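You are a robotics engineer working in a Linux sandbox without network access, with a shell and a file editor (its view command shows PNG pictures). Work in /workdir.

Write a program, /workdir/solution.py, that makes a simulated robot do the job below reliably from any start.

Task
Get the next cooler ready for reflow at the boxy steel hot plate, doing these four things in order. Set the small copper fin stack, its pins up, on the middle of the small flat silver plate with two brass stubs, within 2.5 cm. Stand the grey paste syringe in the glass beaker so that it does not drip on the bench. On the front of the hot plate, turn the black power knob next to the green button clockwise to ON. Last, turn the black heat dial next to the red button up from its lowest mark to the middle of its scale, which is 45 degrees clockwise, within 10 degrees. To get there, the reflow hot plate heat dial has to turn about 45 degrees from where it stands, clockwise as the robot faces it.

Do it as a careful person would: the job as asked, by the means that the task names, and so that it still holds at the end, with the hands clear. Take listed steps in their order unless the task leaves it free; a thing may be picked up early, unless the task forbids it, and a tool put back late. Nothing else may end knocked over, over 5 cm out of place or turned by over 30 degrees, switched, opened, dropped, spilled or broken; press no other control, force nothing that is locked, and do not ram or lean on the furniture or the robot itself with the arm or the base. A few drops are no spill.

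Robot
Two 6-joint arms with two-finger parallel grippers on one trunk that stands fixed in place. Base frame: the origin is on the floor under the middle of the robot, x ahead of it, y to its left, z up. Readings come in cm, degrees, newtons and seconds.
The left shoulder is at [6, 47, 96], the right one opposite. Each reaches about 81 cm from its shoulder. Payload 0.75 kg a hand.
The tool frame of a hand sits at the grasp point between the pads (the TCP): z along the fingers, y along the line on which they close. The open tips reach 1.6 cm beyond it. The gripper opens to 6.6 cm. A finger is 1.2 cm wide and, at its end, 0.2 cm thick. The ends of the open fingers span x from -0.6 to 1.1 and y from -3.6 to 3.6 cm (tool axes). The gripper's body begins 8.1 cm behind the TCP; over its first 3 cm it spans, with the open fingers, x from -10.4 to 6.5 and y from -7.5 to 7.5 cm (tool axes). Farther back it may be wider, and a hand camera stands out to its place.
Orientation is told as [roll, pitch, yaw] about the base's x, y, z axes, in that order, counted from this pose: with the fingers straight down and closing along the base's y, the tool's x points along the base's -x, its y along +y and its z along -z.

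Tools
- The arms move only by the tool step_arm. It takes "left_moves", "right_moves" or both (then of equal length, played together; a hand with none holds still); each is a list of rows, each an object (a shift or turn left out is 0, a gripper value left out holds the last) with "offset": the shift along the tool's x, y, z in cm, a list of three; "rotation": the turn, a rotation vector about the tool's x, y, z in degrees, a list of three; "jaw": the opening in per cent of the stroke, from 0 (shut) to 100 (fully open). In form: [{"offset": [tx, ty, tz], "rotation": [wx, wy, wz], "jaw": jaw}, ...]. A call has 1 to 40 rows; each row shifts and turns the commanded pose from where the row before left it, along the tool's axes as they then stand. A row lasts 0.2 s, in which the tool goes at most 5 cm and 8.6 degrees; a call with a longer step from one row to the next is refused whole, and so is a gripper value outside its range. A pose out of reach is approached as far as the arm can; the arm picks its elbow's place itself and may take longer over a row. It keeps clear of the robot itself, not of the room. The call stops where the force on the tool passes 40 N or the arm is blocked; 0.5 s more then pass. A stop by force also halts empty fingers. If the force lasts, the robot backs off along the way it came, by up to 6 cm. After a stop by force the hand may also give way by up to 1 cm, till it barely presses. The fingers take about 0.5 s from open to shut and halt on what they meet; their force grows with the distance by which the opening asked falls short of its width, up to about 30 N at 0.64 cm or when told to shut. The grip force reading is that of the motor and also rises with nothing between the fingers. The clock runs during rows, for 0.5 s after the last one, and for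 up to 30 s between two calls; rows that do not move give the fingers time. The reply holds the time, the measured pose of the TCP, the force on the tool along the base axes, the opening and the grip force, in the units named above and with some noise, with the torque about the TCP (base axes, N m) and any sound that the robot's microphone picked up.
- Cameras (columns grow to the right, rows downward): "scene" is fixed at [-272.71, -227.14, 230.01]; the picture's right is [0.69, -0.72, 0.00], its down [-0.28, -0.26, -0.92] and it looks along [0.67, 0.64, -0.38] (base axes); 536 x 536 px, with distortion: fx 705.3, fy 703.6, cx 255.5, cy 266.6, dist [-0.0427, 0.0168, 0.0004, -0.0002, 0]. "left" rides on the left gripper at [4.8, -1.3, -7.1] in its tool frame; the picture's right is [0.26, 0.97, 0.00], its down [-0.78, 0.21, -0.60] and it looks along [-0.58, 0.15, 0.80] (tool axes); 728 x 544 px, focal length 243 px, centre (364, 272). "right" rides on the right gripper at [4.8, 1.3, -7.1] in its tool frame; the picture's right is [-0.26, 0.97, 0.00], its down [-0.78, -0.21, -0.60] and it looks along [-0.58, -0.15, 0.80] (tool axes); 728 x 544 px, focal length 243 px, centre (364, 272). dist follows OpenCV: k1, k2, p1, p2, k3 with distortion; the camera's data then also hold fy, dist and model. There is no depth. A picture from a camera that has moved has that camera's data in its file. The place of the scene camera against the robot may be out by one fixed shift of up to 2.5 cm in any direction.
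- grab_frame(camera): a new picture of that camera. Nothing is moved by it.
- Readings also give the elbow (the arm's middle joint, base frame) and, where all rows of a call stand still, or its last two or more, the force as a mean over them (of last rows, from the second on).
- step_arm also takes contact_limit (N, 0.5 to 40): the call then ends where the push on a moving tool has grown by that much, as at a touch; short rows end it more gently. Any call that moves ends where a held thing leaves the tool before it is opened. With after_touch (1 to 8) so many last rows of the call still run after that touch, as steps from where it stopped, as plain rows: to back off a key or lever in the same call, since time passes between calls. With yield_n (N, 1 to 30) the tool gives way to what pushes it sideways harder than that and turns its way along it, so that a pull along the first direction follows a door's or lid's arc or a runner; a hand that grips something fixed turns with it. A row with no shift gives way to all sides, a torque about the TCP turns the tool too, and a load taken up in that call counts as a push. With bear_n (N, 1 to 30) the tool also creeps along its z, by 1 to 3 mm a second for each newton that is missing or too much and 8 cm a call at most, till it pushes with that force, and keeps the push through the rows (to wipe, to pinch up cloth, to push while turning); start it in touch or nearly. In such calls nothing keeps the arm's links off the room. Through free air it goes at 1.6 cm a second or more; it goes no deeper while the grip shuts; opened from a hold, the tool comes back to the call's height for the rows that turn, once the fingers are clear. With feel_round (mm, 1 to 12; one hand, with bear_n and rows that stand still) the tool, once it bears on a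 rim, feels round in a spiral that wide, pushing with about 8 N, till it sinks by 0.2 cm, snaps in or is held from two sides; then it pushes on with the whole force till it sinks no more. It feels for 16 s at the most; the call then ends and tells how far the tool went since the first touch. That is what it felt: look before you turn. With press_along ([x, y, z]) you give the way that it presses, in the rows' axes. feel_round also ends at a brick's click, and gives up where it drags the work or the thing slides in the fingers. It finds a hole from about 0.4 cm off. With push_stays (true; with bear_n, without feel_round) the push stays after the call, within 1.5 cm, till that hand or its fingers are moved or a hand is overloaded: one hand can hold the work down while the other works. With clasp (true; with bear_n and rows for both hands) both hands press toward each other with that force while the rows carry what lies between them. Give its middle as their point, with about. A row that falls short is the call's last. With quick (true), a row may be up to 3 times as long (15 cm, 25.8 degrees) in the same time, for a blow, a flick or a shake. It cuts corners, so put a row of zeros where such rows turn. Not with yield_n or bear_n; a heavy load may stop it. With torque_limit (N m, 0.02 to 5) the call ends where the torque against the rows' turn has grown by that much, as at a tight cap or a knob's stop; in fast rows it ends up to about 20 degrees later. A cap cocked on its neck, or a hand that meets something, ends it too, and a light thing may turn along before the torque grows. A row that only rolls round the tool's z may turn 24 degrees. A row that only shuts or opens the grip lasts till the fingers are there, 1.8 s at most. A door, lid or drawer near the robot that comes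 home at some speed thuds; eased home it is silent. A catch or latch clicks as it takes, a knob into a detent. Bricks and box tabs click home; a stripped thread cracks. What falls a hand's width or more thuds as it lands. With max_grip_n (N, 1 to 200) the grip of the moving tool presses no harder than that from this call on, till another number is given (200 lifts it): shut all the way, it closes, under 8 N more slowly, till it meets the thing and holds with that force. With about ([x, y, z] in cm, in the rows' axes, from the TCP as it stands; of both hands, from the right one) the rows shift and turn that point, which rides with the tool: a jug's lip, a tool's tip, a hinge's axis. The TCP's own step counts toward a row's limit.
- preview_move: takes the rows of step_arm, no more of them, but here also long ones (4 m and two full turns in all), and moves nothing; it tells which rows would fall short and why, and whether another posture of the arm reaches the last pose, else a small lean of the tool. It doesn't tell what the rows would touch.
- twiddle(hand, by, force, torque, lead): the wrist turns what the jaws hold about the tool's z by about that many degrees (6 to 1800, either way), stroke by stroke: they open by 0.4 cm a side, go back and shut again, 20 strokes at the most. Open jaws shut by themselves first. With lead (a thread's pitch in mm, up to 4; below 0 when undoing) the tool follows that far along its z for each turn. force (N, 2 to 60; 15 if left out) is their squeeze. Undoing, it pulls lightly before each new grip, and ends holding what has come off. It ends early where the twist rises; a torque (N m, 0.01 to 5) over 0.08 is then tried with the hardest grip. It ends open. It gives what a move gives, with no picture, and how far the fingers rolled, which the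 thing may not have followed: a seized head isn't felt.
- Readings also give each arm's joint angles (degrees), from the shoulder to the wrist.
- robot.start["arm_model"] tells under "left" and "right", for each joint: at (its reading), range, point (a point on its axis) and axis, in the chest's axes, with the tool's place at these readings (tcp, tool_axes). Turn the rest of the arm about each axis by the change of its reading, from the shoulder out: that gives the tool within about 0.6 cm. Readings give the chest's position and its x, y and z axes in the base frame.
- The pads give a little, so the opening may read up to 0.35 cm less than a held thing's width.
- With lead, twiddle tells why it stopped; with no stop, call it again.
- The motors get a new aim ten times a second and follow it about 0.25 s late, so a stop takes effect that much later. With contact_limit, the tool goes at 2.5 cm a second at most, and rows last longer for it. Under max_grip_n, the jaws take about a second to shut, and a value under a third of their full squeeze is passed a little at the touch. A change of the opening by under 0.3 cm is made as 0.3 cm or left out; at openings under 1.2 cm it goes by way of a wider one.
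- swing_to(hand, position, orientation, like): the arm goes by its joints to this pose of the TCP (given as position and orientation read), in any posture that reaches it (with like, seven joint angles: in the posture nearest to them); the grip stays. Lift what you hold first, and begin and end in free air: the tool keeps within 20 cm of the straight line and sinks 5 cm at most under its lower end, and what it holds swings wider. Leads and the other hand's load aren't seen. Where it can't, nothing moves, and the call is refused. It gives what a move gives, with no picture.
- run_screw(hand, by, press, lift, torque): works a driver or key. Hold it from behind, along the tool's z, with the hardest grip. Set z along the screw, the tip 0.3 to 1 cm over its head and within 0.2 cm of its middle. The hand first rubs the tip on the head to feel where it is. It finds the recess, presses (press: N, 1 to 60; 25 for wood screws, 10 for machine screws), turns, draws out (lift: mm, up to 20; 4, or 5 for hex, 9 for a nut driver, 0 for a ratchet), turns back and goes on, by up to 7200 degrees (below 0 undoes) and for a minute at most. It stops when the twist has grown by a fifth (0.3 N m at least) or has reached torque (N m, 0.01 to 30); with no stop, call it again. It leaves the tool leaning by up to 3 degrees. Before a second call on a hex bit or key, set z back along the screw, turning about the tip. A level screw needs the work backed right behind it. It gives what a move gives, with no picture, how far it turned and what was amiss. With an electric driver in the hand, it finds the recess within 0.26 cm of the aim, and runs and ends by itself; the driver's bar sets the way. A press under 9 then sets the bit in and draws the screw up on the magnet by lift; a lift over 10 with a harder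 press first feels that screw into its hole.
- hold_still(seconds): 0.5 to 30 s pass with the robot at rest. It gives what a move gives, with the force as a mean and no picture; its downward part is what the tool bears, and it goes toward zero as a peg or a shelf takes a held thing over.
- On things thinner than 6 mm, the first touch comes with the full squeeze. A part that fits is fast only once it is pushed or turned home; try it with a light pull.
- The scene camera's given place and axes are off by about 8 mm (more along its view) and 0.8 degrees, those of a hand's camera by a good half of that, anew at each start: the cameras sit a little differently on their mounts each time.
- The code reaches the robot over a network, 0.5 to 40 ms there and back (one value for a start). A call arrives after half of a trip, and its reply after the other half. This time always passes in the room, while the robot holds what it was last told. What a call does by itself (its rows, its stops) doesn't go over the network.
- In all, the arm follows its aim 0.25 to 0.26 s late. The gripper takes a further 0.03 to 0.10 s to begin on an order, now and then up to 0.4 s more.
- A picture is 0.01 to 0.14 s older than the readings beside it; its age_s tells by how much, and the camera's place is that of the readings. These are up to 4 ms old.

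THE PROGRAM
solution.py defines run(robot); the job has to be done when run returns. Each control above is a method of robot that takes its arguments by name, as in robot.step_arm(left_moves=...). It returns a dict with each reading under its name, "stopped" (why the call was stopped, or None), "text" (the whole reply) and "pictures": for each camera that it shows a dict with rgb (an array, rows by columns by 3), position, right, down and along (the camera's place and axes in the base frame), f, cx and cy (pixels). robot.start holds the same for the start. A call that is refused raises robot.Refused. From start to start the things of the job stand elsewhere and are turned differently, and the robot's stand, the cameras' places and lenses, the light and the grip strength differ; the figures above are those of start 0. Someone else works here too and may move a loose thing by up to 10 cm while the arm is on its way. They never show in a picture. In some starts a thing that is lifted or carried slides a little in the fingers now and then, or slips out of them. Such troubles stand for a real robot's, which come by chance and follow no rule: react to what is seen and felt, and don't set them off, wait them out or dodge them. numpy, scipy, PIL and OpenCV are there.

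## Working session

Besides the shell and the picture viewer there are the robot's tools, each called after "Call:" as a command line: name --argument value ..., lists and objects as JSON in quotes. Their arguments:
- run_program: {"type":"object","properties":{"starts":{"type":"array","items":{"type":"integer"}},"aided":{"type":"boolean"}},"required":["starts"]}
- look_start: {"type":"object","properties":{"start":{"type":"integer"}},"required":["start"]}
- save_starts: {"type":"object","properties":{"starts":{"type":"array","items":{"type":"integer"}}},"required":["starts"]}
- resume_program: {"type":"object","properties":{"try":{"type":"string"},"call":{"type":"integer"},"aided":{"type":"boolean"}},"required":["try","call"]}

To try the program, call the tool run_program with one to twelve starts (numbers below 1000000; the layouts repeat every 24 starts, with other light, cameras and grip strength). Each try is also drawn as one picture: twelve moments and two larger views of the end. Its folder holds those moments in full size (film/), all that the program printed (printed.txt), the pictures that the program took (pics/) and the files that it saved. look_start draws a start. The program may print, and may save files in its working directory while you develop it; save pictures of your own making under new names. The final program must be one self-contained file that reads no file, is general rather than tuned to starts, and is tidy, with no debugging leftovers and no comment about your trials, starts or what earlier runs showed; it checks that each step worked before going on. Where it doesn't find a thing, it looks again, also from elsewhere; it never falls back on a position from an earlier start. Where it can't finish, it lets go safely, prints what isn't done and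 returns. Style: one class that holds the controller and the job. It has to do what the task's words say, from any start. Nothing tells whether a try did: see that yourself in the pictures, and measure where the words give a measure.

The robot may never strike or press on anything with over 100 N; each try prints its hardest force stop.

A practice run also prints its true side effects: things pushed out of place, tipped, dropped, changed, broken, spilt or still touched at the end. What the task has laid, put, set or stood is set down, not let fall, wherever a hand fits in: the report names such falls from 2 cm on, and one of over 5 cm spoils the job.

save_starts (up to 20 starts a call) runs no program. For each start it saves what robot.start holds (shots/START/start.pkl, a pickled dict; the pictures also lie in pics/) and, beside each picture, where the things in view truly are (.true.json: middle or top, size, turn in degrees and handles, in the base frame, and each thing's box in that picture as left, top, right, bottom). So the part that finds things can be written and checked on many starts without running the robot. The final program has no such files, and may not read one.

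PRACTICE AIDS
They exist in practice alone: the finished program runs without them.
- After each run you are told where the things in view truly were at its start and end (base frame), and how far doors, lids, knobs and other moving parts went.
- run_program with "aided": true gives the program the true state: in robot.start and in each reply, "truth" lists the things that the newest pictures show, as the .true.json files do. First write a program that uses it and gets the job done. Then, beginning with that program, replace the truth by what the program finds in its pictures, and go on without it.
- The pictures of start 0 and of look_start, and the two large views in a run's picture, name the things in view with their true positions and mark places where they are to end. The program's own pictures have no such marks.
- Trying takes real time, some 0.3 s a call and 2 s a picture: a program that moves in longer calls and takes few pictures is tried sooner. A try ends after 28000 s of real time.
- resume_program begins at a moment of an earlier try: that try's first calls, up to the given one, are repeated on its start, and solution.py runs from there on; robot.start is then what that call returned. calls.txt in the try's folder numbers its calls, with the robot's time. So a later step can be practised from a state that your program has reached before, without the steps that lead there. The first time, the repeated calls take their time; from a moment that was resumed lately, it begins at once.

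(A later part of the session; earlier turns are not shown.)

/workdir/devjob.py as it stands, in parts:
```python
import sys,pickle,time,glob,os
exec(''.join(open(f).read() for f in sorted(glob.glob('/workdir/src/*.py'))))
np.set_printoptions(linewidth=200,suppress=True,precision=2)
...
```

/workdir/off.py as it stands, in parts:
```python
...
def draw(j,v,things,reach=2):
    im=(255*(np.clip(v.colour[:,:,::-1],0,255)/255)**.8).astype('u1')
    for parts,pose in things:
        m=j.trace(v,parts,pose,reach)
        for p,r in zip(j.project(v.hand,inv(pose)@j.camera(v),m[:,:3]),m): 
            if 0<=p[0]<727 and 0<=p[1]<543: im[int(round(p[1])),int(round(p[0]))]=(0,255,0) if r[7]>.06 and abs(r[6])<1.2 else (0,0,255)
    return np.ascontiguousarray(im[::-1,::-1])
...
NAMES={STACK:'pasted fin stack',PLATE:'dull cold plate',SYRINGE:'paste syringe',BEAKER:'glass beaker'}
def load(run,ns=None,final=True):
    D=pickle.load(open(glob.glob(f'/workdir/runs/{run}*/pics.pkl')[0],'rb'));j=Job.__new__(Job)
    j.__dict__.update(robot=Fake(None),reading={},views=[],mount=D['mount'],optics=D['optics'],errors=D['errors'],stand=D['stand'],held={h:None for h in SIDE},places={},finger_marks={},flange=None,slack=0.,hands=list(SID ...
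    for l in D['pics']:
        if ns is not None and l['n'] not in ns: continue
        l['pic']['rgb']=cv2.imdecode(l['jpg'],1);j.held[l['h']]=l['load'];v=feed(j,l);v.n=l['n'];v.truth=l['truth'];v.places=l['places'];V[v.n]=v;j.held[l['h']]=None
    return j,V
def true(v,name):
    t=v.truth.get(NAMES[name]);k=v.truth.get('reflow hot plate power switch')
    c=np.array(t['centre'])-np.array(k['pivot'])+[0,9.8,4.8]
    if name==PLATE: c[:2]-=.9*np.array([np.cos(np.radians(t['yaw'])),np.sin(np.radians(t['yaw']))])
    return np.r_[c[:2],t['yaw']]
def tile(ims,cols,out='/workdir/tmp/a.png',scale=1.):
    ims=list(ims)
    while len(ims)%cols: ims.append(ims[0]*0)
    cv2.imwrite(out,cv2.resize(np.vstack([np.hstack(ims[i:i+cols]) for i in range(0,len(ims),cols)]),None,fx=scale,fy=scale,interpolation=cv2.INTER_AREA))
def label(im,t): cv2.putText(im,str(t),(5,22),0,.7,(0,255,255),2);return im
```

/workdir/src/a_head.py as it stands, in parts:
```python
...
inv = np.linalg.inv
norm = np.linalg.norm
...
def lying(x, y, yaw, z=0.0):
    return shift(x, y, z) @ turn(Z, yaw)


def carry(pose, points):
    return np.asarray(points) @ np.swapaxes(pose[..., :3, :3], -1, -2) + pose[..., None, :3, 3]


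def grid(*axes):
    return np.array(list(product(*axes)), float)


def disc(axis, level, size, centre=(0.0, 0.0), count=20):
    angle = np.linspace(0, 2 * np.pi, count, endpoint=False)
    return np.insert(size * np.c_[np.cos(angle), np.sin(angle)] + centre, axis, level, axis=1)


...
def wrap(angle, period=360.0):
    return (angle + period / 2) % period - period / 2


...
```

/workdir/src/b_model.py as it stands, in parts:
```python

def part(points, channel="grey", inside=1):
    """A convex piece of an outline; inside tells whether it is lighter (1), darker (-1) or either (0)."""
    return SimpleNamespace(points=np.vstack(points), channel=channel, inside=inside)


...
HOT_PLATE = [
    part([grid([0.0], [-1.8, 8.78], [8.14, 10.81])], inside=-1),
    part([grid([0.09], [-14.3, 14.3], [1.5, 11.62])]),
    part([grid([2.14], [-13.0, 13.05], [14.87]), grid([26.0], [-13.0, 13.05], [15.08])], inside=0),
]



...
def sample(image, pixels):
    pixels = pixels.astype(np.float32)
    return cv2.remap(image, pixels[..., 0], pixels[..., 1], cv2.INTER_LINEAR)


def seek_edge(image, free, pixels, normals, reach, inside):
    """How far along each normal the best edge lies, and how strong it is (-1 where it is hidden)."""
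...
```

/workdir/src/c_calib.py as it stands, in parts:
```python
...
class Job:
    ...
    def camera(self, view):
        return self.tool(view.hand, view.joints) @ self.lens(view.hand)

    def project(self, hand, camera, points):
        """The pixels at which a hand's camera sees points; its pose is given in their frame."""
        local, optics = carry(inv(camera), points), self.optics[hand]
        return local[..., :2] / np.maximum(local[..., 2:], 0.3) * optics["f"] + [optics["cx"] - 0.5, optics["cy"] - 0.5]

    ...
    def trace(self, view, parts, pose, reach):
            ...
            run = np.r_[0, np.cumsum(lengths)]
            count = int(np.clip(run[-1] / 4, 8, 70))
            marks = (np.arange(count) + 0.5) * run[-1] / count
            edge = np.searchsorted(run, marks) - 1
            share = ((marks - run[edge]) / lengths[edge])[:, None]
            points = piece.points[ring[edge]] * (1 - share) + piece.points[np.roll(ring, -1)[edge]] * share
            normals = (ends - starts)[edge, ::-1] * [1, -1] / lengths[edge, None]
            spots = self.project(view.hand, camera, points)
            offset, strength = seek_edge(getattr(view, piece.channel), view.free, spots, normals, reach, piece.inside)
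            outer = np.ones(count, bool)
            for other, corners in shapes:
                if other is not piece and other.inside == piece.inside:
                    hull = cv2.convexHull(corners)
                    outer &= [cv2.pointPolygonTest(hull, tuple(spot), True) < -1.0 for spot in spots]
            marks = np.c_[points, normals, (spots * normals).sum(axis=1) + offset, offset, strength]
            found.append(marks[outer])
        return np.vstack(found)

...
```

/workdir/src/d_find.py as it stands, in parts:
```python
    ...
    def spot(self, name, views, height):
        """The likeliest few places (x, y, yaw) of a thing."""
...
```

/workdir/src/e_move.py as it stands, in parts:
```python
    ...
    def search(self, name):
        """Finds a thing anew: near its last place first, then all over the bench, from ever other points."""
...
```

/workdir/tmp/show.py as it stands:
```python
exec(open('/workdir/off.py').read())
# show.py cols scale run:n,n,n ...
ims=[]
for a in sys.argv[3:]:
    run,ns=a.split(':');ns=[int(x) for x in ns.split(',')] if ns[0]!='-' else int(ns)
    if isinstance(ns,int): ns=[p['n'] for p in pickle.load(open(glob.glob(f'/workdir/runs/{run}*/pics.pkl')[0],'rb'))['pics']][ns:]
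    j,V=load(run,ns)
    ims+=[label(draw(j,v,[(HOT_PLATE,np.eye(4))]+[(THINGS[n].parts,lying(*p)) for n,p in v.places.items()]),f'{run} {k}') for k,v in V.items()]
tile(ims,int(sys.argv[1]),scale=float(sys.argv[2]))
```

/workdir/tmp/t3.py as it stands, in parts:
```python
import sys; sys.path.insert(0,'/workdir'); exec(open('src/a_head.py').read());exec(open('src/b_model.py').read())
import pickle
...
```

View /workdir/tmp/a.png

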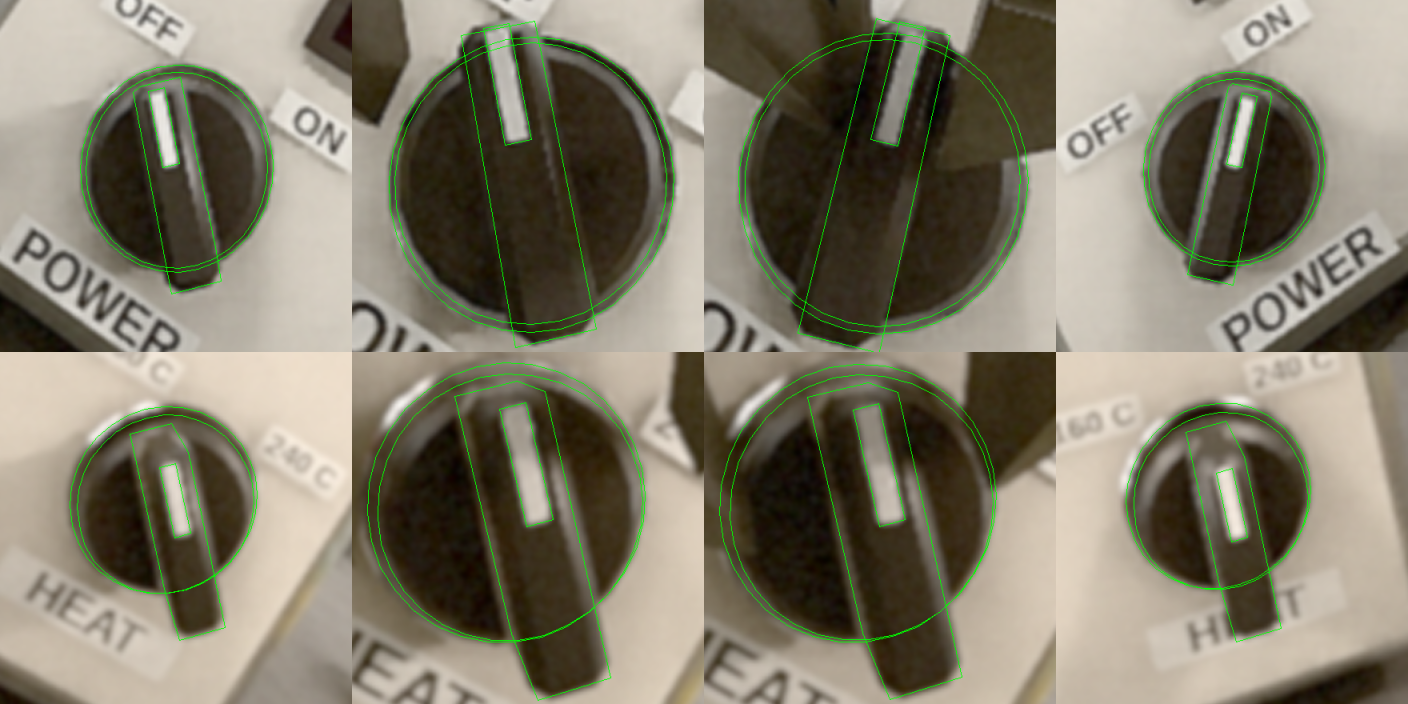

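```bash
cd /workdir; cat > tmp/t22.py <<'E'
exec(open('/workdir/off.py').read())
D=pickle.load(open('/workdir/runs/012_start3/pics.pkl','rb'));ns=[p['n'] for p in D['pics']][-6:]
j,V=load('012_start3',ns);ims=[]
for n,v in V.items():
    t=v.truth['paste syringe'];k=v.truth['reflow hot plate power switch'];print(n,np.array(t['centre'])-k['pivot']+[0,9.8,4.8],{a:b for a,b in t.items() if a not in('name','centre')},v.places.get(BEAKER))
    ims.append(label(draw(j,v,[]),n))
tile(ims,3,scale=.7)
E
python tmp/t22.py
```

```text
68 [-24.8 -10.2  17.1] {'size': [10.6, 1.8, 1.8], 'yaw': 148.0, 'tilt': 72, 'foot_top_z': [96.8, 107.5]} [-26.51 -17.67   3.79]
71 [-25.1 -18.6  16.8] {'size': [10.6, 1.8, 1.8], 'yaw': 153.0, 'tilt': 73, 'foot_top_z': [96.4, 107.1]} [-26.49 -17.67   3.79]
82 [-26.3 -17.8   6.8] {'size': [10.6, 1.8, 1.8], 'yaw': 151.0, 'tilt': 73, 'foot_top_z': [86.5, 97.1]} [-26.49 -17.67   3.79]
85 [-25.9 -18.1   5.7] {'size': [10.6, 1.8, 1.8], 'yaw': 150.0, 'tilt': 71, 'foot_top_z': [85.4, 96.0]} [-26.49 -17.67   3.79]
92 [-25.9 -18.1   5.7] {'size': [10.6, 1.8, 1.8], 'yaw': 150.0, 'tilt': 71, 'foot_top_z': [85.4, 96.0]} [-26.49 -17.67   3.79]
95 [-25.9 -18.1   5.7] {'size': [10.6, 1.8, 1.8], 'yaw': 150.0, 'tilt': 71, 'foot_top_z': [85.4, 96.0]} [-26.49 -17.67   3.79]
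```

View /workdir/tmp/a.png

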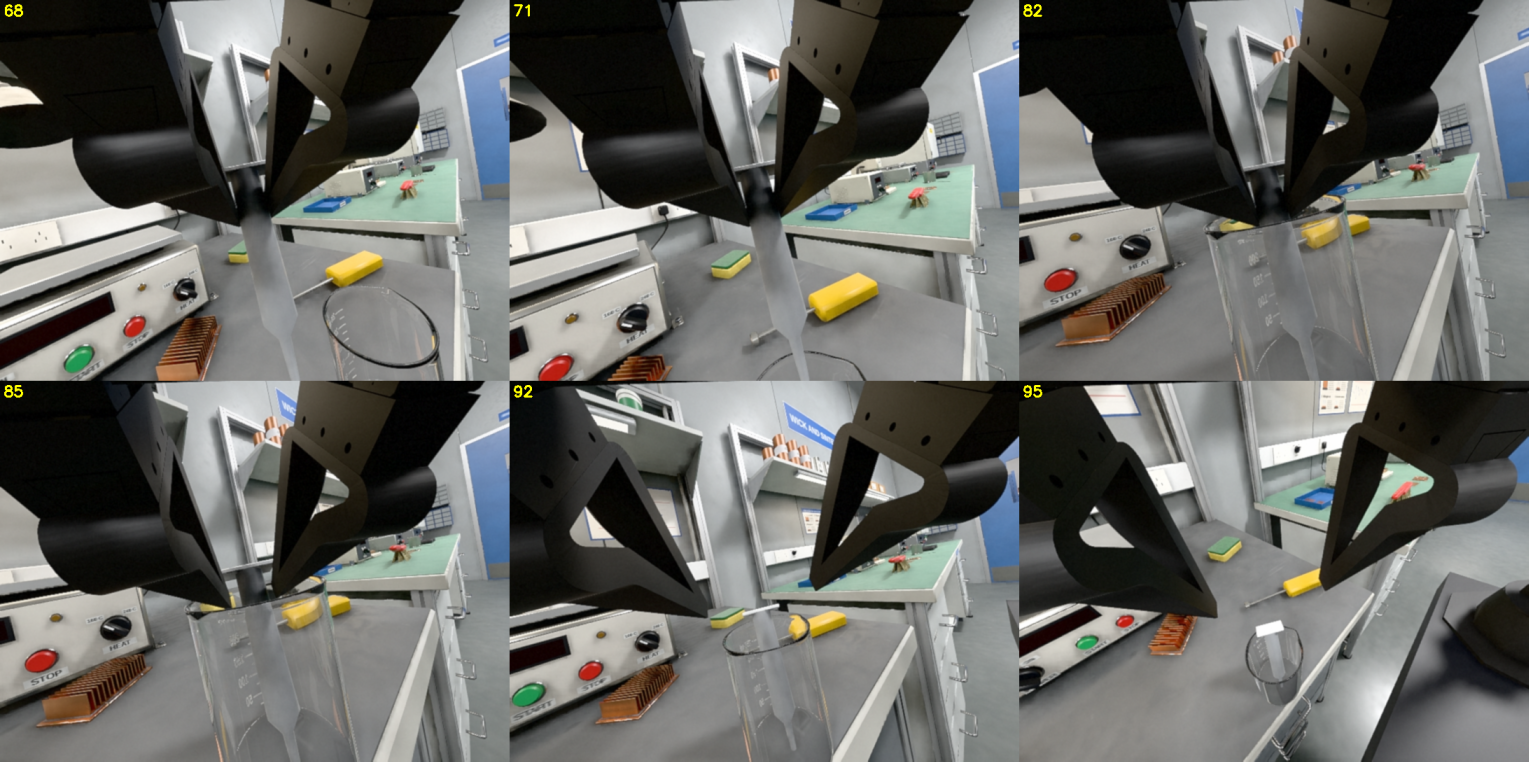

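```bash
cd /workdir; cat > tmp/moved.py <<'E'
exec(open('/workdir/off.py').read())
for run in sys.argv[1:]:
    for f in sorted(glob.glob(f'/workdir/runs/{run}*/pics.pkl')):
        D=pickle.load(open(f,'rb'));last={}
        for p in D['pics']:
            v=SimpleNamespace(truth=p['truth'])
            for n in NAMES:
                try: t=true(v,n)
                except Exception: continue
                if n in last and norm(t[:2]-last[n][0][:2])>1.5:
                    h=p['h'];pos=np.array(p['read'][h+'_position'])-p['stand'][:3]
                    print(f.split('/')[-2],n,'pic',last[n][1],'->',p['n'],last[n][0],t,'hand',h,pos,'dist %.0f'%norm(pos-[*last[n][0][:2],1]),'held' if p['load'] is not None else '')
                last[n]=(t,p['n'])
E
python tmp/moved.py 00 01 2>&1 | cut -c1-200
```

```text
008_start8 fin stack pic 29 -> 32 [-8.   3.4  0. ] [-7.8 -2.   2. ] hand left [-8.84  3.39  7.93] dist 7 
010_start14 fin stack pic 64 -> 81 [ -6.1  -7.9 -69. ] [-10.8  -3.1 -69. ] hand right [-12.1   -2.28   9.63] dist 12 
010_start14 fin stack pic 113 -> 116 [-11.1  -3.1 -70. ] [ -23.    25.4 -131. ] hand left [-23.4   24.9    5.94] dist 31 held
010_start14 fin stack pic 116 -> 123 [ -23.    25.4 -131. ] [ -17.1   19.5 -130. ] hand left [-17.5   18.86   3.15] dist 9 held
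010_start5 fin stack pic 46 -> 49 [-10.1  -1.9  97. ] [-11.1   6.4  98. ] hand left [-10.37   2.74   6.81] dist 7 
010_start5 fin stack pic 86 -> 89 [-11.2   6.3  97. ] [-10.5  13.4 161. ] hand left [-10.74  13.03   9.2 ] dist 11 held
010_start5 fin stack pic 89 -> 93 [-10.5  13.4 161. ] [ -31.1   52.6 -178. ] hand right [-15.32   8.14  16.87] dist 17 
010_start5 fin stack pic 93 -> 101 [ -31.1   52.6 -178. ] [ -8.5  21.5 162. ] hand left [-8.71 21.18  4.34] dist 39 held
011_start0 fin stack pic 50 -> 70 [ -3.6  -0.5 -70. ] [-15.1  -0.4 -71. ] hand right [-19.61  -0.95   8.53] dist 18 
011_start0 fin stack pic 87 -> 98 [-15.   -0.3 -70. ] [-22.8  14.1 -90. ] hand right [-23.12  12.99   2.84] dist 16 held
011_start0 fin stack pic 123 -> 126 [-22.8  14.  -90. ] [ -3.   30.8 -50. ] hand left [-3.43 31.52  8.43] dist 27 held
011_start0 fin stack pic 126 -> 133 [ -3.   30.8 -50. ] [ -6.7  23.  -50. ] hand left [-7.04 23.85  4.15] dist 9 held
011_start1 fin stack pic 50 -> 71 [ -9.  -4. -33.] [-17.1   4.  -31. ] hand right [-20.68   4.66   8.78] dist 16 
011_start1 fin stack pic 86 -> 89 [-17.1   4.  -31. ] [ -18.9   18.2 -127. ] hand left [-18.77  19.03   6.52] dist 16 held
011_start1 fin stack pic 89 -> 94 [ -18.9   18.2 -127. ] [-40.3  52.   -3. ] hand right [-27.21   6.21  18.32] dist 23 
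011_start1 fin stack pic 94 -> 103 [-40.3  52.   -3. ] [ -19.2   18.1 -127. ] hand left [-19.08  18.91   3.81] dist 39 held
012_start3 syringe pic 46 -> 49 [-25.1  -2.1 100. ] [-17.8   2.1  97. ] hand left [-24.83  -5.96   7.62] dist 8 
012_start3 syringe pic 65 -> 68 [-17.8   2.   98. ] [-24.8 -10.2 148. ] hand right [-24.19 -11.27  20.59] dist 25 held
012_start3 syringe pic 68 -> 71 [-24.8 -10.2 148. ] [-25.1 -18.6 153. ] hand right [-24.5  -19.54  20.32] dist 21 held
```

```bash
cd /workdir; grep -h "find cold" runs/01[01]*/log.txt | cut -c1-200; python tmp/show.py 2 0.9 010_start5:89 011_start1:89 010_start14:116 011_start0:126
```

```text
46 find cold plate [5, 8, 11, 14, 17, 20, 24, 27, 30, 33, 36, 39, 42, 46] [-17.27  19.36  48.91] true [ -17.22   19.39 -130.  ] [0.9, 0.15, 0.15, 0.31, 0.18]
116 find cold plate [116] [-17.11  19.37  49.66] true [ -17.22   19.39 -130.  ] [0.86, 0.15, 0.44, 0.15, 0.08, 0.65]
46 find cold plate [5, 8, 11, 14, 17, 20, 24, 27, 30, 33, 36, 39, 42, 46] [ -8.42  21.67 160.34] true [ -8.35  21.61 161.  ] [0.91, 0.21, 0.2, 0.21, 0.35]
89 find cold plate [89] None true [ -8.35  21.61 161.  ] [0.08, 0.53, 0.11, 0.4, 0.32, 0.61]
93 find cold plate [93] [ -8.4   21.63 161.11] true [ -8.35  21.61 161.  ] [1.0, 0.2, 0.24, 0.29, 0.1, 1.0]
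46 find cold plate [5, 8, 11, 14, 17, 20, 24, 27, 30, 33, 36, 39, 42, 46] [ -6.63  23.15 129.47] true [ -6.63  23.1  129.  ] [0.92, 0.07, 0.19, 0.19, 0.07]
126 find cold plate [126] [ -6.46  23.24 129.61] true [ -6.63  23.1  129.  ] [0.08, 0.74, 0.04, 0.06, 0.1, 0.74]
46 find cold plate [5, 8, 11, 14, 17, 20, 24, 27, 30, 33, 36, 39, 43, 46] [-19.25  18.25  53.79] true [-19.23  18.27  54.  ] [0.94, 0.14, 0.13, 0.31, 0.08]
89 find cold plate [89] None true [-19.23  18.27  54.  ] [0.3, 0.55, 0.27, 0.42, 0.35, 0.23]
94 find cold plate [94] [-19.26  18.25  53.2 ] true [-19.23  18.27  54.  ] [1.0, 0.13, 0.15, 0.28, 0.1, 1.0]
```

View /workdir/tmp/a.png

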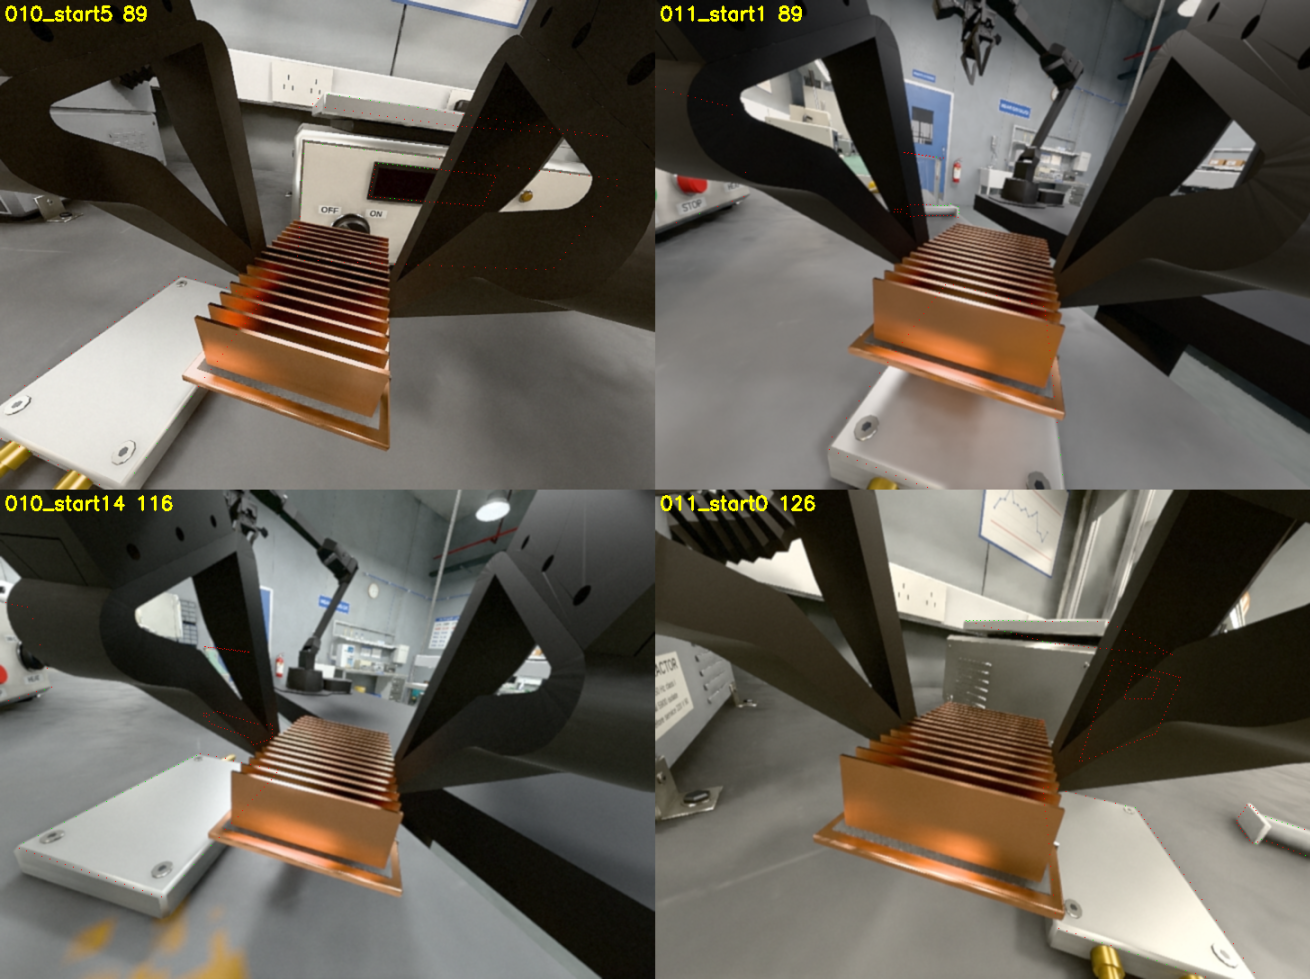

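```bash
cd /workdir; python - <<'E'
import re
def sub(f,a,b):
    s=open(f).read();assert s.count(a)==1,(f,a,s.count(a));open(f,'w').write(s.replace(a,b))
sub('src/a_head.py','''def part(points, channel="grey", inside=1):
    """A convex piece of an outline; inside tells whether it is lighter (1), darker (-1) or either (0)."""
    return SimpleNamespace(points=np.vstack(points), channel=channel, inside=inside)''','''def part(points, channel="grey", inside=1, grain=0.09):
    """A convex piece of an outline, true to within its grain; inside it is lighter (1), darker (-1) or either (0)."""
    return SimpleNamespace(points=np.vstack(points), channel=channel, inside=inside, grain=grain)''')
sub('src/a_head.py','''    part([grid([0.0], [-1.8, 8.78], [8.14, 10.81])], inside=-1),
    part([grid([0.09], [-14.3, 14.3], [1.5, 11.62])]),
    part([grid([2.14], [-13.0, 13.05], [14.87]), grid([26.0], [-13.0, 13.05], [15.08])], inside=0),
]

''','''    part([grid([0.0], [-1.8, 8.78], [8.14, 10.81])], inside=-1, grain=0.0),
    part([grid([0.09], [-14.3, 14.3], [1.5, 11.62])], grain=0.0),
    part([grid([2.14], [-13.0, 13.05], [14.87]), grid([26.0], [-13.0, 13.05], [15.08])], inside=0, grain=0.0),
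]
KNOB = [
    part([disc(X, 0.0, 1.84, count=32), disc(X, -0.8, 1.65, count=32)], inside=-1, grain=0.04),
    part([grid([-0.8, -2.3], [-0.4, 0.4], [-1.56, 1.56])], inside=-1, grain=0.04),
    part([grid([-2.6], [-0.14, 0.14], [0.33, 1.53])], grain=0.04),
]
''')
sub('src/c_calib.py','''            offset, strength = seek_edge(getattr(view, piece.channel), view.free, spots, normals, reach, piece.inside)
''','''            zoom = np.maximum(piece.grain * self.optics[view.hand]["f"] / carry(inv(camera), points)[:, Z:], 1.0)
            offset, strength = seek_edge(getattr(view, piece.channel), view.free, spots, normals * zoom, reach, piece.inside)
''')
sub('src/c_calib.py','''np.c_[points, normals, (spots * normals).sum(axis=1) + offset, offset, strength]''','''np.c_[points, normals / zoom, (spots * normals / zoom).sum(axis=1) + offset, offset, strength]''')
E
cat > tmp/t23.py <<'E'
exec(open('/workdir/off.py').read())
# single close views: share at truth-started fit vs. other candidates, for several grains
for run in ['010_start5','010_start14','011_start0','011_start1','012_start2','012_start3']:
    D=pickle.load(open(f'/workdir/runs/{run}/pics.pkl','rb'));ns=[p['n'] for p in D['pics'] if p['n']>46]
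    j,V=load(run,ns)
    for n,v in V.items():
        for name in NAMES:
            t=true(v,name);tt=v.truth[NAMES[name]];k=v.truth['reflow hot plate power switch'];z=tt['centre'][2]-k['pivot'][2]+4.8
            if name==STACK and z>3 or name==SYRINGE and z>1.5: continue
            h=1.4 if name==STACK and z>2 else 0
            if name==SYRINGE and name in v.places: t[2]=v.places[name][2]+wrap(t[2]-v.places[name][2],180)
            cam=j.camera(v);d=norm(cam[:3,3]-[*t[:2],THINGS[name].level])
            px=j.project(v.hand,cam,carry(lying(*t,h),np.vstack([p.points for p in THINGS[name].parts])));seen=sample(v.free,px[None]).mean()
            if d>19 or seen<.3: continue
            out=[];tries=j.spot(name,[v],h)
            for g in (0,.09,.12):
                for p in THINGS[name].parts: p.grain=g
                F=[j.fit(THINGS[name].parts,[v],lambda x:lying(*x,h),p,[1.,1.,10.]) for p in [t+[.3,-.3,2]]+tries]
                bad=max([s for p,s in F if norm(p[:2]-t[:2])>1.2]+[0])
                out.append('%.2f e%.2f f%.2f'%(F[0][1],norm(F[0][0][:2]-t[:2]),bad))
            print(run,n,name[:7].ljust(7),'d%2.0f seen %.1f'%(d,seen),' | '.join(out))
E
python tmp/t23.py
```

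```text
010_start5 49 fin sta d 8 seen 0.5 0.42 e0.25 f0.24 | 0.42 e0.25 f0.24 | 0.42 e0.25 f0.24
010_start5 53 beaker  d18 seen 0.7 0.69 e0.15 f0.40 | 0.69 e0.15 f0.40 | 0.69 e0.15 f0.40
010_start5 60 fin sta d14 seen 1.0 0.75 e0.40 f0.19 | 0.75 e0.40 f0.19 | 0.75 e0.40 f0.19
010_start5 60 syringe d16 seen 0.7 0.07 e0.59 f0.37 | 0.07 e0.59 f0.37 | 0.07 e0.59 f0.37
010_start5 71 fin sta d18 seen 1.0 0.97 e0.20 f0.07 | 0.97 e0.20 f0.07 | 0.97 e0.20 f0.07
010_start5 74 fin sta d15 seen 1.0 0.75 e0.40 f0.18 | 0.75 e0.40 f0.18 | 0.75 e0.40 f0.18
010_start5 74 syringe d16 seen 0.7 0.06 e0.80 f0.48 | 0.06 e0.80 f0.48 | 0.06 e0.80 f0.48
010_start5 89 cold pl d16 seen 0.4 0.48 e0.49 f0.38 | 0.48 e0.49 f0.38 | 0.48 e0.49 f0.38
010_start5 109 fin sta d16 seen 1.0 0.67 e0.58 f0.16 | 0.67 e0.58 f0.16 | 0.67 e0.58 f0.16
010_start5 109 cold pl d16 seen 1.0 0.71 e0.18 f0.26 | 0.71 e0.18 f0.26 | 0.71 e0.18 f0.26
010_start14 50 fin sta d15 seen 1.0 0.96 e0.12 f0.21 | 0.96 e0.12 f0.21 | 0.96 e0.12 f0.21
010_start14 61 fin sta d17 seen 1.0 0.95 e0.14 f0.21 | 0.95 e0.14 f0.21 | 0.95 e0.14 f0.21
010_start14 64 fin sta d16 seen 1.0 0.95 e0.18 f0.14 | 0.95 e0.18 f0.14 | 0.95 e0.18 f0.14
010_start14 81 fin sta d15 seen 1.0 0.61 e0.46 f0.14 | 0.61 e0.46 f0.14 | 0.61 e0.46 f0.14
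010_start14 85 fin sta d15 seen 1.0 1.00 e0.01 f0.09 | 1.00 e0.01 f0.09 | 1.00 e0.01 f0.09
010_start14 85 syringe d11 seen 0.6 0.71 e0.47 f0.40 | 0.71 e0.47 f0.40 | 0.71 e0.47 f0.40
010_start14 96 fin sta d19 seen 1.0 0.93 e0.02 f0.48 | 0.93 e0.02 f0.48 | 0.93 e0.02 f0.48
010_start14 96 syringe d14 seen 0.7 0.29 e0.14 f0.45 | 0.29 e0.14 f0.45 | 0.29 e0.14 f0.45
010_start14 99 fin sta d16 seen 1.0 0.95 e0.03 f0.07 | 0.95 e0.03 f0.07 | 0.95 e0.03 f0.07
010_start14 99 syringe d12 seen 0.6 0.73 e0.61 f0.45 | 0.73 e0.61 f0.45 | 0.73 e0.61 f0.45
010_start14 116 cold pl d16 seen 0.8 0.86 e0.06 f0.44 | 0.86 e0.06 f0.44 | 0.86 e0.06 f0.44
010_start14 123 cold pl d11 seen 0.5 0.51 e0.10 f0.38 | 0.51 e0.10 f0.38 | 0.51 e0.10 f0.38
010_start14 131 fin sta d17 seen 1.0 0.86 e0.07 f0.23 | 0.86 e0.07 f0.23 | 0.86 e0.07 f0.23
010_start14 131 cold pl d16 seen 1.0 0.80 e0.14 f0.51 | 0.80 e0.14 f0.51 | 0.80 e0.14 f0.51
011_start0 50 fin sta d16 seen 1.0 0.88 e0.27 f0.14 | 0.88 e0.27 f0.14 | 0.88 e0.27 f0.14
011_start0 70 fin sta d15 seen 1.0 0.90 e0.22 f0.53 | 0.90 e0.22 f0.53 | 0.90 e0.22 f0.53
011_start0 70 syringe d16 seen 0.8 0.69 e0.28 f0.45 | 0.69 e0.28 f0.45 | 0.69 e0.28 f0.45
011_start0 73 fin sta d17 seen 1.0 1.00 e0.12 f0.05 | 1.00 e0.12 f0.05 | 1.00 e0.12 f0.05
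011_start0 73 syringe d18 seen 0.9 0.84 e0.18 f0.47 | 0.84 e0.18 f0.47 | 0.84 e0.18 f0.47
011_start0 87 syringe d14 seen 0.8 0.14 e0.36 f0.31 | 0.14 e0.36 f0.31 | 0.14 e0.36 f0.31
011_start0 98 syringe d14 seen 0.7 0.20 e0.13 f0.14 | 0.20 e0.13 f0.14 | 0.20 e0.13 f0.14
011_start0 107 fin sta d15 seen 1.0 0.83 e0.08 f0.07 | 0.83 e0.08 f0.07 | 0.83 e0.08 f0.07
011_start0 107 syringe d17 seen 0.7 0.35 e0.06 f0.39 | 0.35 e0.06 f0.39 | 0.35 e0.06 f0.39
011_start0 111 fin sta d14 seen 1.0 0.79 e0.04 f0.52 | 0.79 e0.04 f0.52 | 0.79 e0.04 f0.52
011_start0 141 fin sta d15 seen 1.0 0.77 e0.70 f0.08 | 0.77 e0.70 f0.08 | 0.77 e0.70 f0.08
011_start0 141 cold pl d14 seen 1.0 0.81 e0.19 f0.48 | 0.81 e0.19 f0.48 | 0.81 e0.19 f0.48
011_start1 50 fin sta d17 seen 1.0 0.83 e0.10 f0.09 | 0.83 e0.10 f0.09 | 0.83 e0.10 f0.09
011_start1 71 fin sta d16 seen 1.0 0.66 e0.44 f0.21 | 0.66 e0.44 f0.21 | 0.66 e0.44 f0.21
011_start1 75 fin sta d15 seen 1.0 1.00 e0.06 f0.26 | 1.00 e0.06 f0.26 | 1.00 e0.06 f0.26
011_start1 75 cold pl d15 seen 0.5 0.15 e0.13 f0.11 | 0.15 e0.13 f0.11 | 0.15 e0.13 f0.11
011_start1 112 fin sta d16 seen 1.0 0.75 e0.06 f0.30 | 0.75 e0.06 f0.30 | 0.75 e0.06 f0.30
011_start1 112 cold pl d16 seen 1.0 0.70 e0.12 f0.45 | 0.70 e0.12 f0.45 | 0.70 e0.12 f0.45
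012_start2 50 syringe d15 seen 1.0 0.94 e0.13 f0.57 | 0.94 e0.13 f0.57 | 0.94 e0.13 f0.57
012_start2 67 beaker  d17 seen 1.0 0.50 e0.11 f0.43 | 0.50 e0.11 f0.43 | 0.50 e0.11 f0.43
012_start2 71 beaker  d13 seen 0.4 0.25 e0.40 f0.43 | 0.25 e0.40 f0.43 | 0.25 e0.40 f0.43
012_start2 82 beaker  d10 seen 0.7 0.40 e1.20 f0.58 | 0.40 e1.20 f0.58 | 0.40 e1.20 f0.58
012_start2 85 beaker  d10 seen 0.3 0.21 e0.67 f0.21 | 0.21 e0.67 f0.21 | 0.21 e0.67 f0.21
012_start2 92 beaker  d15 seen 1.0 0.58 e0.62 f0.70 | 0.58 e0.62 f0.70 | 0.58 e0.62 f0.70
012_start3 49 syringe d16 seen 0.8 0.80 e0.11 f0.47 | 0.80 e0.11 f0.47 | 0.80 e0.11 f0.47
012_start3 53 syringe d15 seen 1.0 0.88 e0.19 f0.52 | 0.88 e0.19 f0.52 | 0.88 e0.19 f0.52
012_start3 68 beaker  d18 seen 1.0 0.61 e0.26 f0.32 | 0.61 e0.26 f0.32 | 0.61 e0.26 f0.32
012_start3 82 beaker  d 9 seen 0.5 0.13 e0.18 f0.23 | 0.13 e0.18 f0.23 | 0.13 e0.18 f0.23
012_start3 85 beaker  d 9 seen 0.6 0.25 e0.79 f0.15 | 0.25 e0.79 f0.15 | 0.25 e0.79 f0.15
012_start3 92 beaker  d15 seen 1.0 0.59 e0.13 f0.55 | 0.59 e0.13 f0.55 | 0.59 e0.13 f0.55Traceback (most recent call last):
  File "<stdin>", line 4, in <module>
  File "<stdin>", line 3, in sub
AssertionError: ('src/a_head.py', 'def part(points, channel="grey", inside=1):\n    """A convex piece of an outline; inside tells whether it is lighter (1), darker (-1) or either (0)."""\n    return SimpleNamespace(points=np.vstack(points), channel=channel, inside=inside)', 0)
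```

```bash
cd /workdir; cat > sub.py <<'E'
import glob
def sub(a,b):
    fs=[f for f in glob.glob('/workdir/src/*.py') if a in open(f).read()]
    assert len(fs)==1 and open(fs[0]).read().count(a)==1,(fs,a)
    s=open(fs[0]).read();open(fs[0],'w').write(s.replace(a,b))
def subdef(name,new):
    """replace a method (def name ... up to next def / comment header at the same indent)"""
    import re
    for f in sorted(glob.glob('/workdir/src/*.py')):
        s=open(f).read();m=re.search(r'^    def %s\(.*?(?=^\n    def |^\n    # |^\n    @|\Z)'%name,s,re.S|re.M)
        if m: open(f,'w').write(s[:m.start()]+new.strip('\n')+'\n'+s[m.end():]);return
    raise KeyError(name)
E
python - <<'E'
from sub import *
sub('''def part(points, channel="grey", inside=1):
    """A convex piece of an outline; inside tells whether it is lighter (1), darker (-1) or either (0)."""
    return SimpleNamespace(points=np.vstack(points), channel=channel, inside=inside)''','''def part(points, channel="grey", inside=1, grain=0.09):
    """A convex piece of an outline, true to within its grain; inside it is lighter (1), darker (-1) or either (0)."""
    return SimpleNamespace(points=np.vstack(points), channel=channel, inside=inside, grain=grain)''')
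sub('''    part([grid([0.0], [-1.8, 8.78], [8.14, 10.81])], inside=-1),
    part([grid([0.09], [-14.3, 14.3], [1.5, 11.62])]),
    part([grid([2.14], [-13.0, 13.05], [14.87]), grid([26.0], [-13.0, 13.05], [15.08])], inside=0),
]

''','''    part([grid([0.0], [-1.8, 8.78], [8.14, 10.81])], inside=-1, grain=0.0),
    part([grid([0.09], [-14.3, 14.3], [1.5, 11.62])], grain=0.0),
    part([grid([2.14], [-13.0, 13.05], [14.87]), grid([26.0], [-13.0, 13.05], [15.08])], inside=0, grain=0.0),
]
KNOB = [
    part([disc(X, 0.0, 1.84, count=32), disc(X, -0.8, 1.65, count=32)], inside=-1, grain=0.04),
    part([grid([-0.8, -2.3], [-0.4, 0.4], [-1.56, 1.56])], inside=-1, grain=0.04),
    part([grid([-2.6], [-0.14, 0.14], [0.33, 1.53])], grain=0.04),
]
''')
sub('''            offset, strength = seek_edge(getattr(view, piece.channel), view.free, spots, normals, reach, piece.inside)
''','''            zoom = np.maximum(piece.grain * self.optics[view.hand]["f"] / carry(inv(camera), points)[:, Z:], 1.0)
            offset, strength = seek_edge(getattr(view, piece.channel), view.free, spots, normals * zoom, reach, piece.inside)
''')
sub('''np.c_[points, normals, (spots * normals).sum(axis=1) + offset, offset, strength]''','''np.c_[points, normals / zoom, (spots * normals / zoom).sum(axis=1) + offset, offset, strength]''')
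E
python tmp/t23.py | grep -v "fin sta d1[4-9] seen 1.0 0.[89]"
```

```text
010_start5 49 fin sta d 8 seen 0.5 0.42 e0.25 f0.24 | 0.51 e0.26 f0.39 | 0.48 e0.30 f0.44
010_start5 53 beaker  d18 seen 0.7 0.69 e0.15 f0.40 | 0.76 e0.17 f0.40 | 0.76 e0.17 f0.40
010_start5 60 fin sta d14 seen 1.0 0.75 e0.40 f0.19 | 1.00 e0.22 f0.43 | 1.00 e0.23 f0.48
010_start5 60 syringe d16 seen 0.7 0.07 e0.59 f0.37 | 0.24 e0.21 f0.37 | 0.10 e0.66 f0.37
010_start5 74 fin sta d15 seen 1.0 0.75 e0.40 f0.18 | 1.00 e0.22 f0.43 | 0.99 e0.22 f0.46
010_start5 74 syringe d16 seen 0.7 0.06 e0.80 f0.48 | 0.32 e0.27 f0.48 | 0.34 e0.28 f0.48
010_start5 89 cold pl d16 seen 0.4 0.48 e0.49 f0.38 | 0.67 e0.11 f0.44 | 0.69 e0.11 f0.44
010_start5 109 fin sta d16 seen 1.0 0.67 e0.58 f0.16 | 0.75 e0.59 f0.65 | 0.74 e0.61 f0.65
010_start5 109 cold pl d16 seen 1.0 0.71 e0.18 f0.26 | 0.84 e0.15 f0.23 | 0.97 e0.15 f0.30
010_start14 81 fin sta d15 seen 1.0 0.61 e0.46 f0.14 | 0.95 e0.13 f0.21 | 1.00 e0.13 f0.21
010_start14 85 fin sta d15 seen 1.0 1.00 e0.01 f0.09 | 1.00 e0.02 f0.16 | 0.98 e0.03 f0.23
010_start14 85 syringe d11 seen 0.6 0.71 e0.47 f0.40 | 0.86 e0.46 f0.40 | 0.97 e0.27 f0.40
010_start14 96 syringe d14 seen 0.7 0.29 e0.14 f0.45 | 0.30 e0.09 f0.45 | 0.30 e0.08 f0.45
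010_start14 99 syringe d12 seen 0.6 0.73 e0.61 f0.45 | 0.97 e0.27 f0.45 | 0.97 e0.25 f0.47
010_start14 116 cold pl d16 seen 0.8 0.86 e0.06 f0.44 | 0.88 e0.04 f0.61 | 0.90 e0.05 f0.59
010_start14 123 cold pl d11 seen 0.5 0.51 e0.10 f0.38 | 0.53 e0.07 f0.38 | 0.57 e0.08 f0.38
010_start14 131 cold pl d16 seen 1.0 0.80 e0.14 f0.51 | 0.80 e0.14 f0.48 | 0.81 e0.14 f0.52
011_start0 70 syringe d16 seen 0.8 0.69 e0.28 f0.45 | 0.88 e0.07 f0.45 | 0.85 e0.11 f0.45
011_start0 73 fin sta d17 seen 1.0 1.00 e0.12 f0.05 | 1.00 e0.12 f0.09 | 1.00 e0.11 f0.15
011_start0 73 syringe d18 seen 0.9 0.84 e0.18 f0.47 | 0.94 e0.18 f0.52 | 0.98 e0.17 f0.55
011_start0 87 syringe d14 seen 0.8 0.14 e0.36 f0.31 | 0.73 e0.15 f0.42 | 0.76 e0.13 f0.42
011_start0 98 syringe d14 seen 0.7 0.20 e0.13 f0.14 | 0.24 e0.23 f0.32 | 0.24 e0.14 f0.35
011_start0 107 syringe d17 seen 0.7 0.35 e0.06 f0.39 | 0.36 e0.07 f0.39 | 0.36 e0.09 f0.37
011_start0 111 fin sta d14 seen 1.0 0.79 e0.04 f0.52 | 0.91 e0.05 f0.54 | 0.99 e0.05 f0.52
011_start0 141 fin sta d15 seen 1.0 0.77 e0.70 f0.08 | 0.79 e0.73 f0.17 | 0.79 e0.75 f0.14
011_start0 141 cold pl d14 seen 1.0 0.81 e0.19 f0.48 | 0.93 e0.17 f0.48 | 0.87 e0.70 f0.48
011_start1 71 fin sta d16 seen 1.0 0.66 e0.44 f0.21 | 0.95 e0.15 f0.25 | 0.96 e0.16 f0.27
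011_start1 75 fin sta d15 seen 1.0 1.00 e0.06 f0.26 | 1.00 e0.06 f0.24 | 1.00 e0.07 f0.25
011_start1 75 cold pl d15 seen 0.5 0.15 e0.13 f0.11 | 0.30 e0.70 f0.13 | 0.40 e0.13 f0.20
011_start1 112 fin sta d16 seen 1.0 0.75 e0.06 f0.30 | 0.96 e0.10 f0.46 | 0.99 e0.11 f0.52
011_start1 112 cold pl d16 seen 1.0 0.70 e0.12 f0.45 | 0.74 e0.11 f0.45 | 0.80 e0.09 f0.45
012_start2 50 syringe d15 seen 1.0 0.94 e0.13 f0.57 | 0.97 e0.13 f0.63 | 0.98 e0.13 f0.59
012_start2 67 beaker  d17 seen 1.0 0.50 e0.11 f0.43 | 0.89 e0.29 f0.43 | 0.89 e0.29 f0.49
012_start2 71 beaker  d13 seen 0.4 0.25 e0.40 f0.43 | 0.27 e0.24 f0.43 | 0.27 e0.17 f0.44
012_start2 82 beaker  d10 seen 0.7 0.40 e1.20 f0.58 | 0.44 e0.16 f0.51 | 0.32 e0.49 f0.47
012_start2 85 beaker  d10 seen 0.3 0.21 e0.67 f0.21 | 0.27 e0.44 f0.30 | 0.34 e0.30 f0.25
012_start2 92 beaker  d15 seen 1.0 0.58 e0.62 f0.70 | 0.70 e0.49 f0.70 | 0.74 e0.46 f0.70
012_start3 49 syringe d16 seen 0.8 0.80 e0.11 f0.47 | 0.89 e0.13 f0.54 | 0.89 e0.13 f0.56
012_start3 53 syringe d15 seen 1.0 0.88 e0.19 f0.52 | 0.96 e0.19 f0.54 | 0.97 e0.19 f0.56
012_start3 68 beaker  d18 seen 1.0 0.61 e0.26 f0.32 | 0.81 e0.23 f0.41 | 0.83 e0.23 f0.47
012_start3 82 beaker  d 9 seen 0.5 0.13 e0.18 f0.23 | 0.08 e0.16 f0.29 | 0.02 e0.38 f0.34
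012_start3 85 beaker  d 9 seen 0.6 0.25 e0.79 f0.15 | 0.17 e1.44 f0.17 | 0.13 e0.80 f0.32
012_start3 92 beaker  d15 seen 1.0 0.59 e0.13 f0.55 | 0.73 e0.16 f0.52 | 0.71 e0.19 f0.55
```

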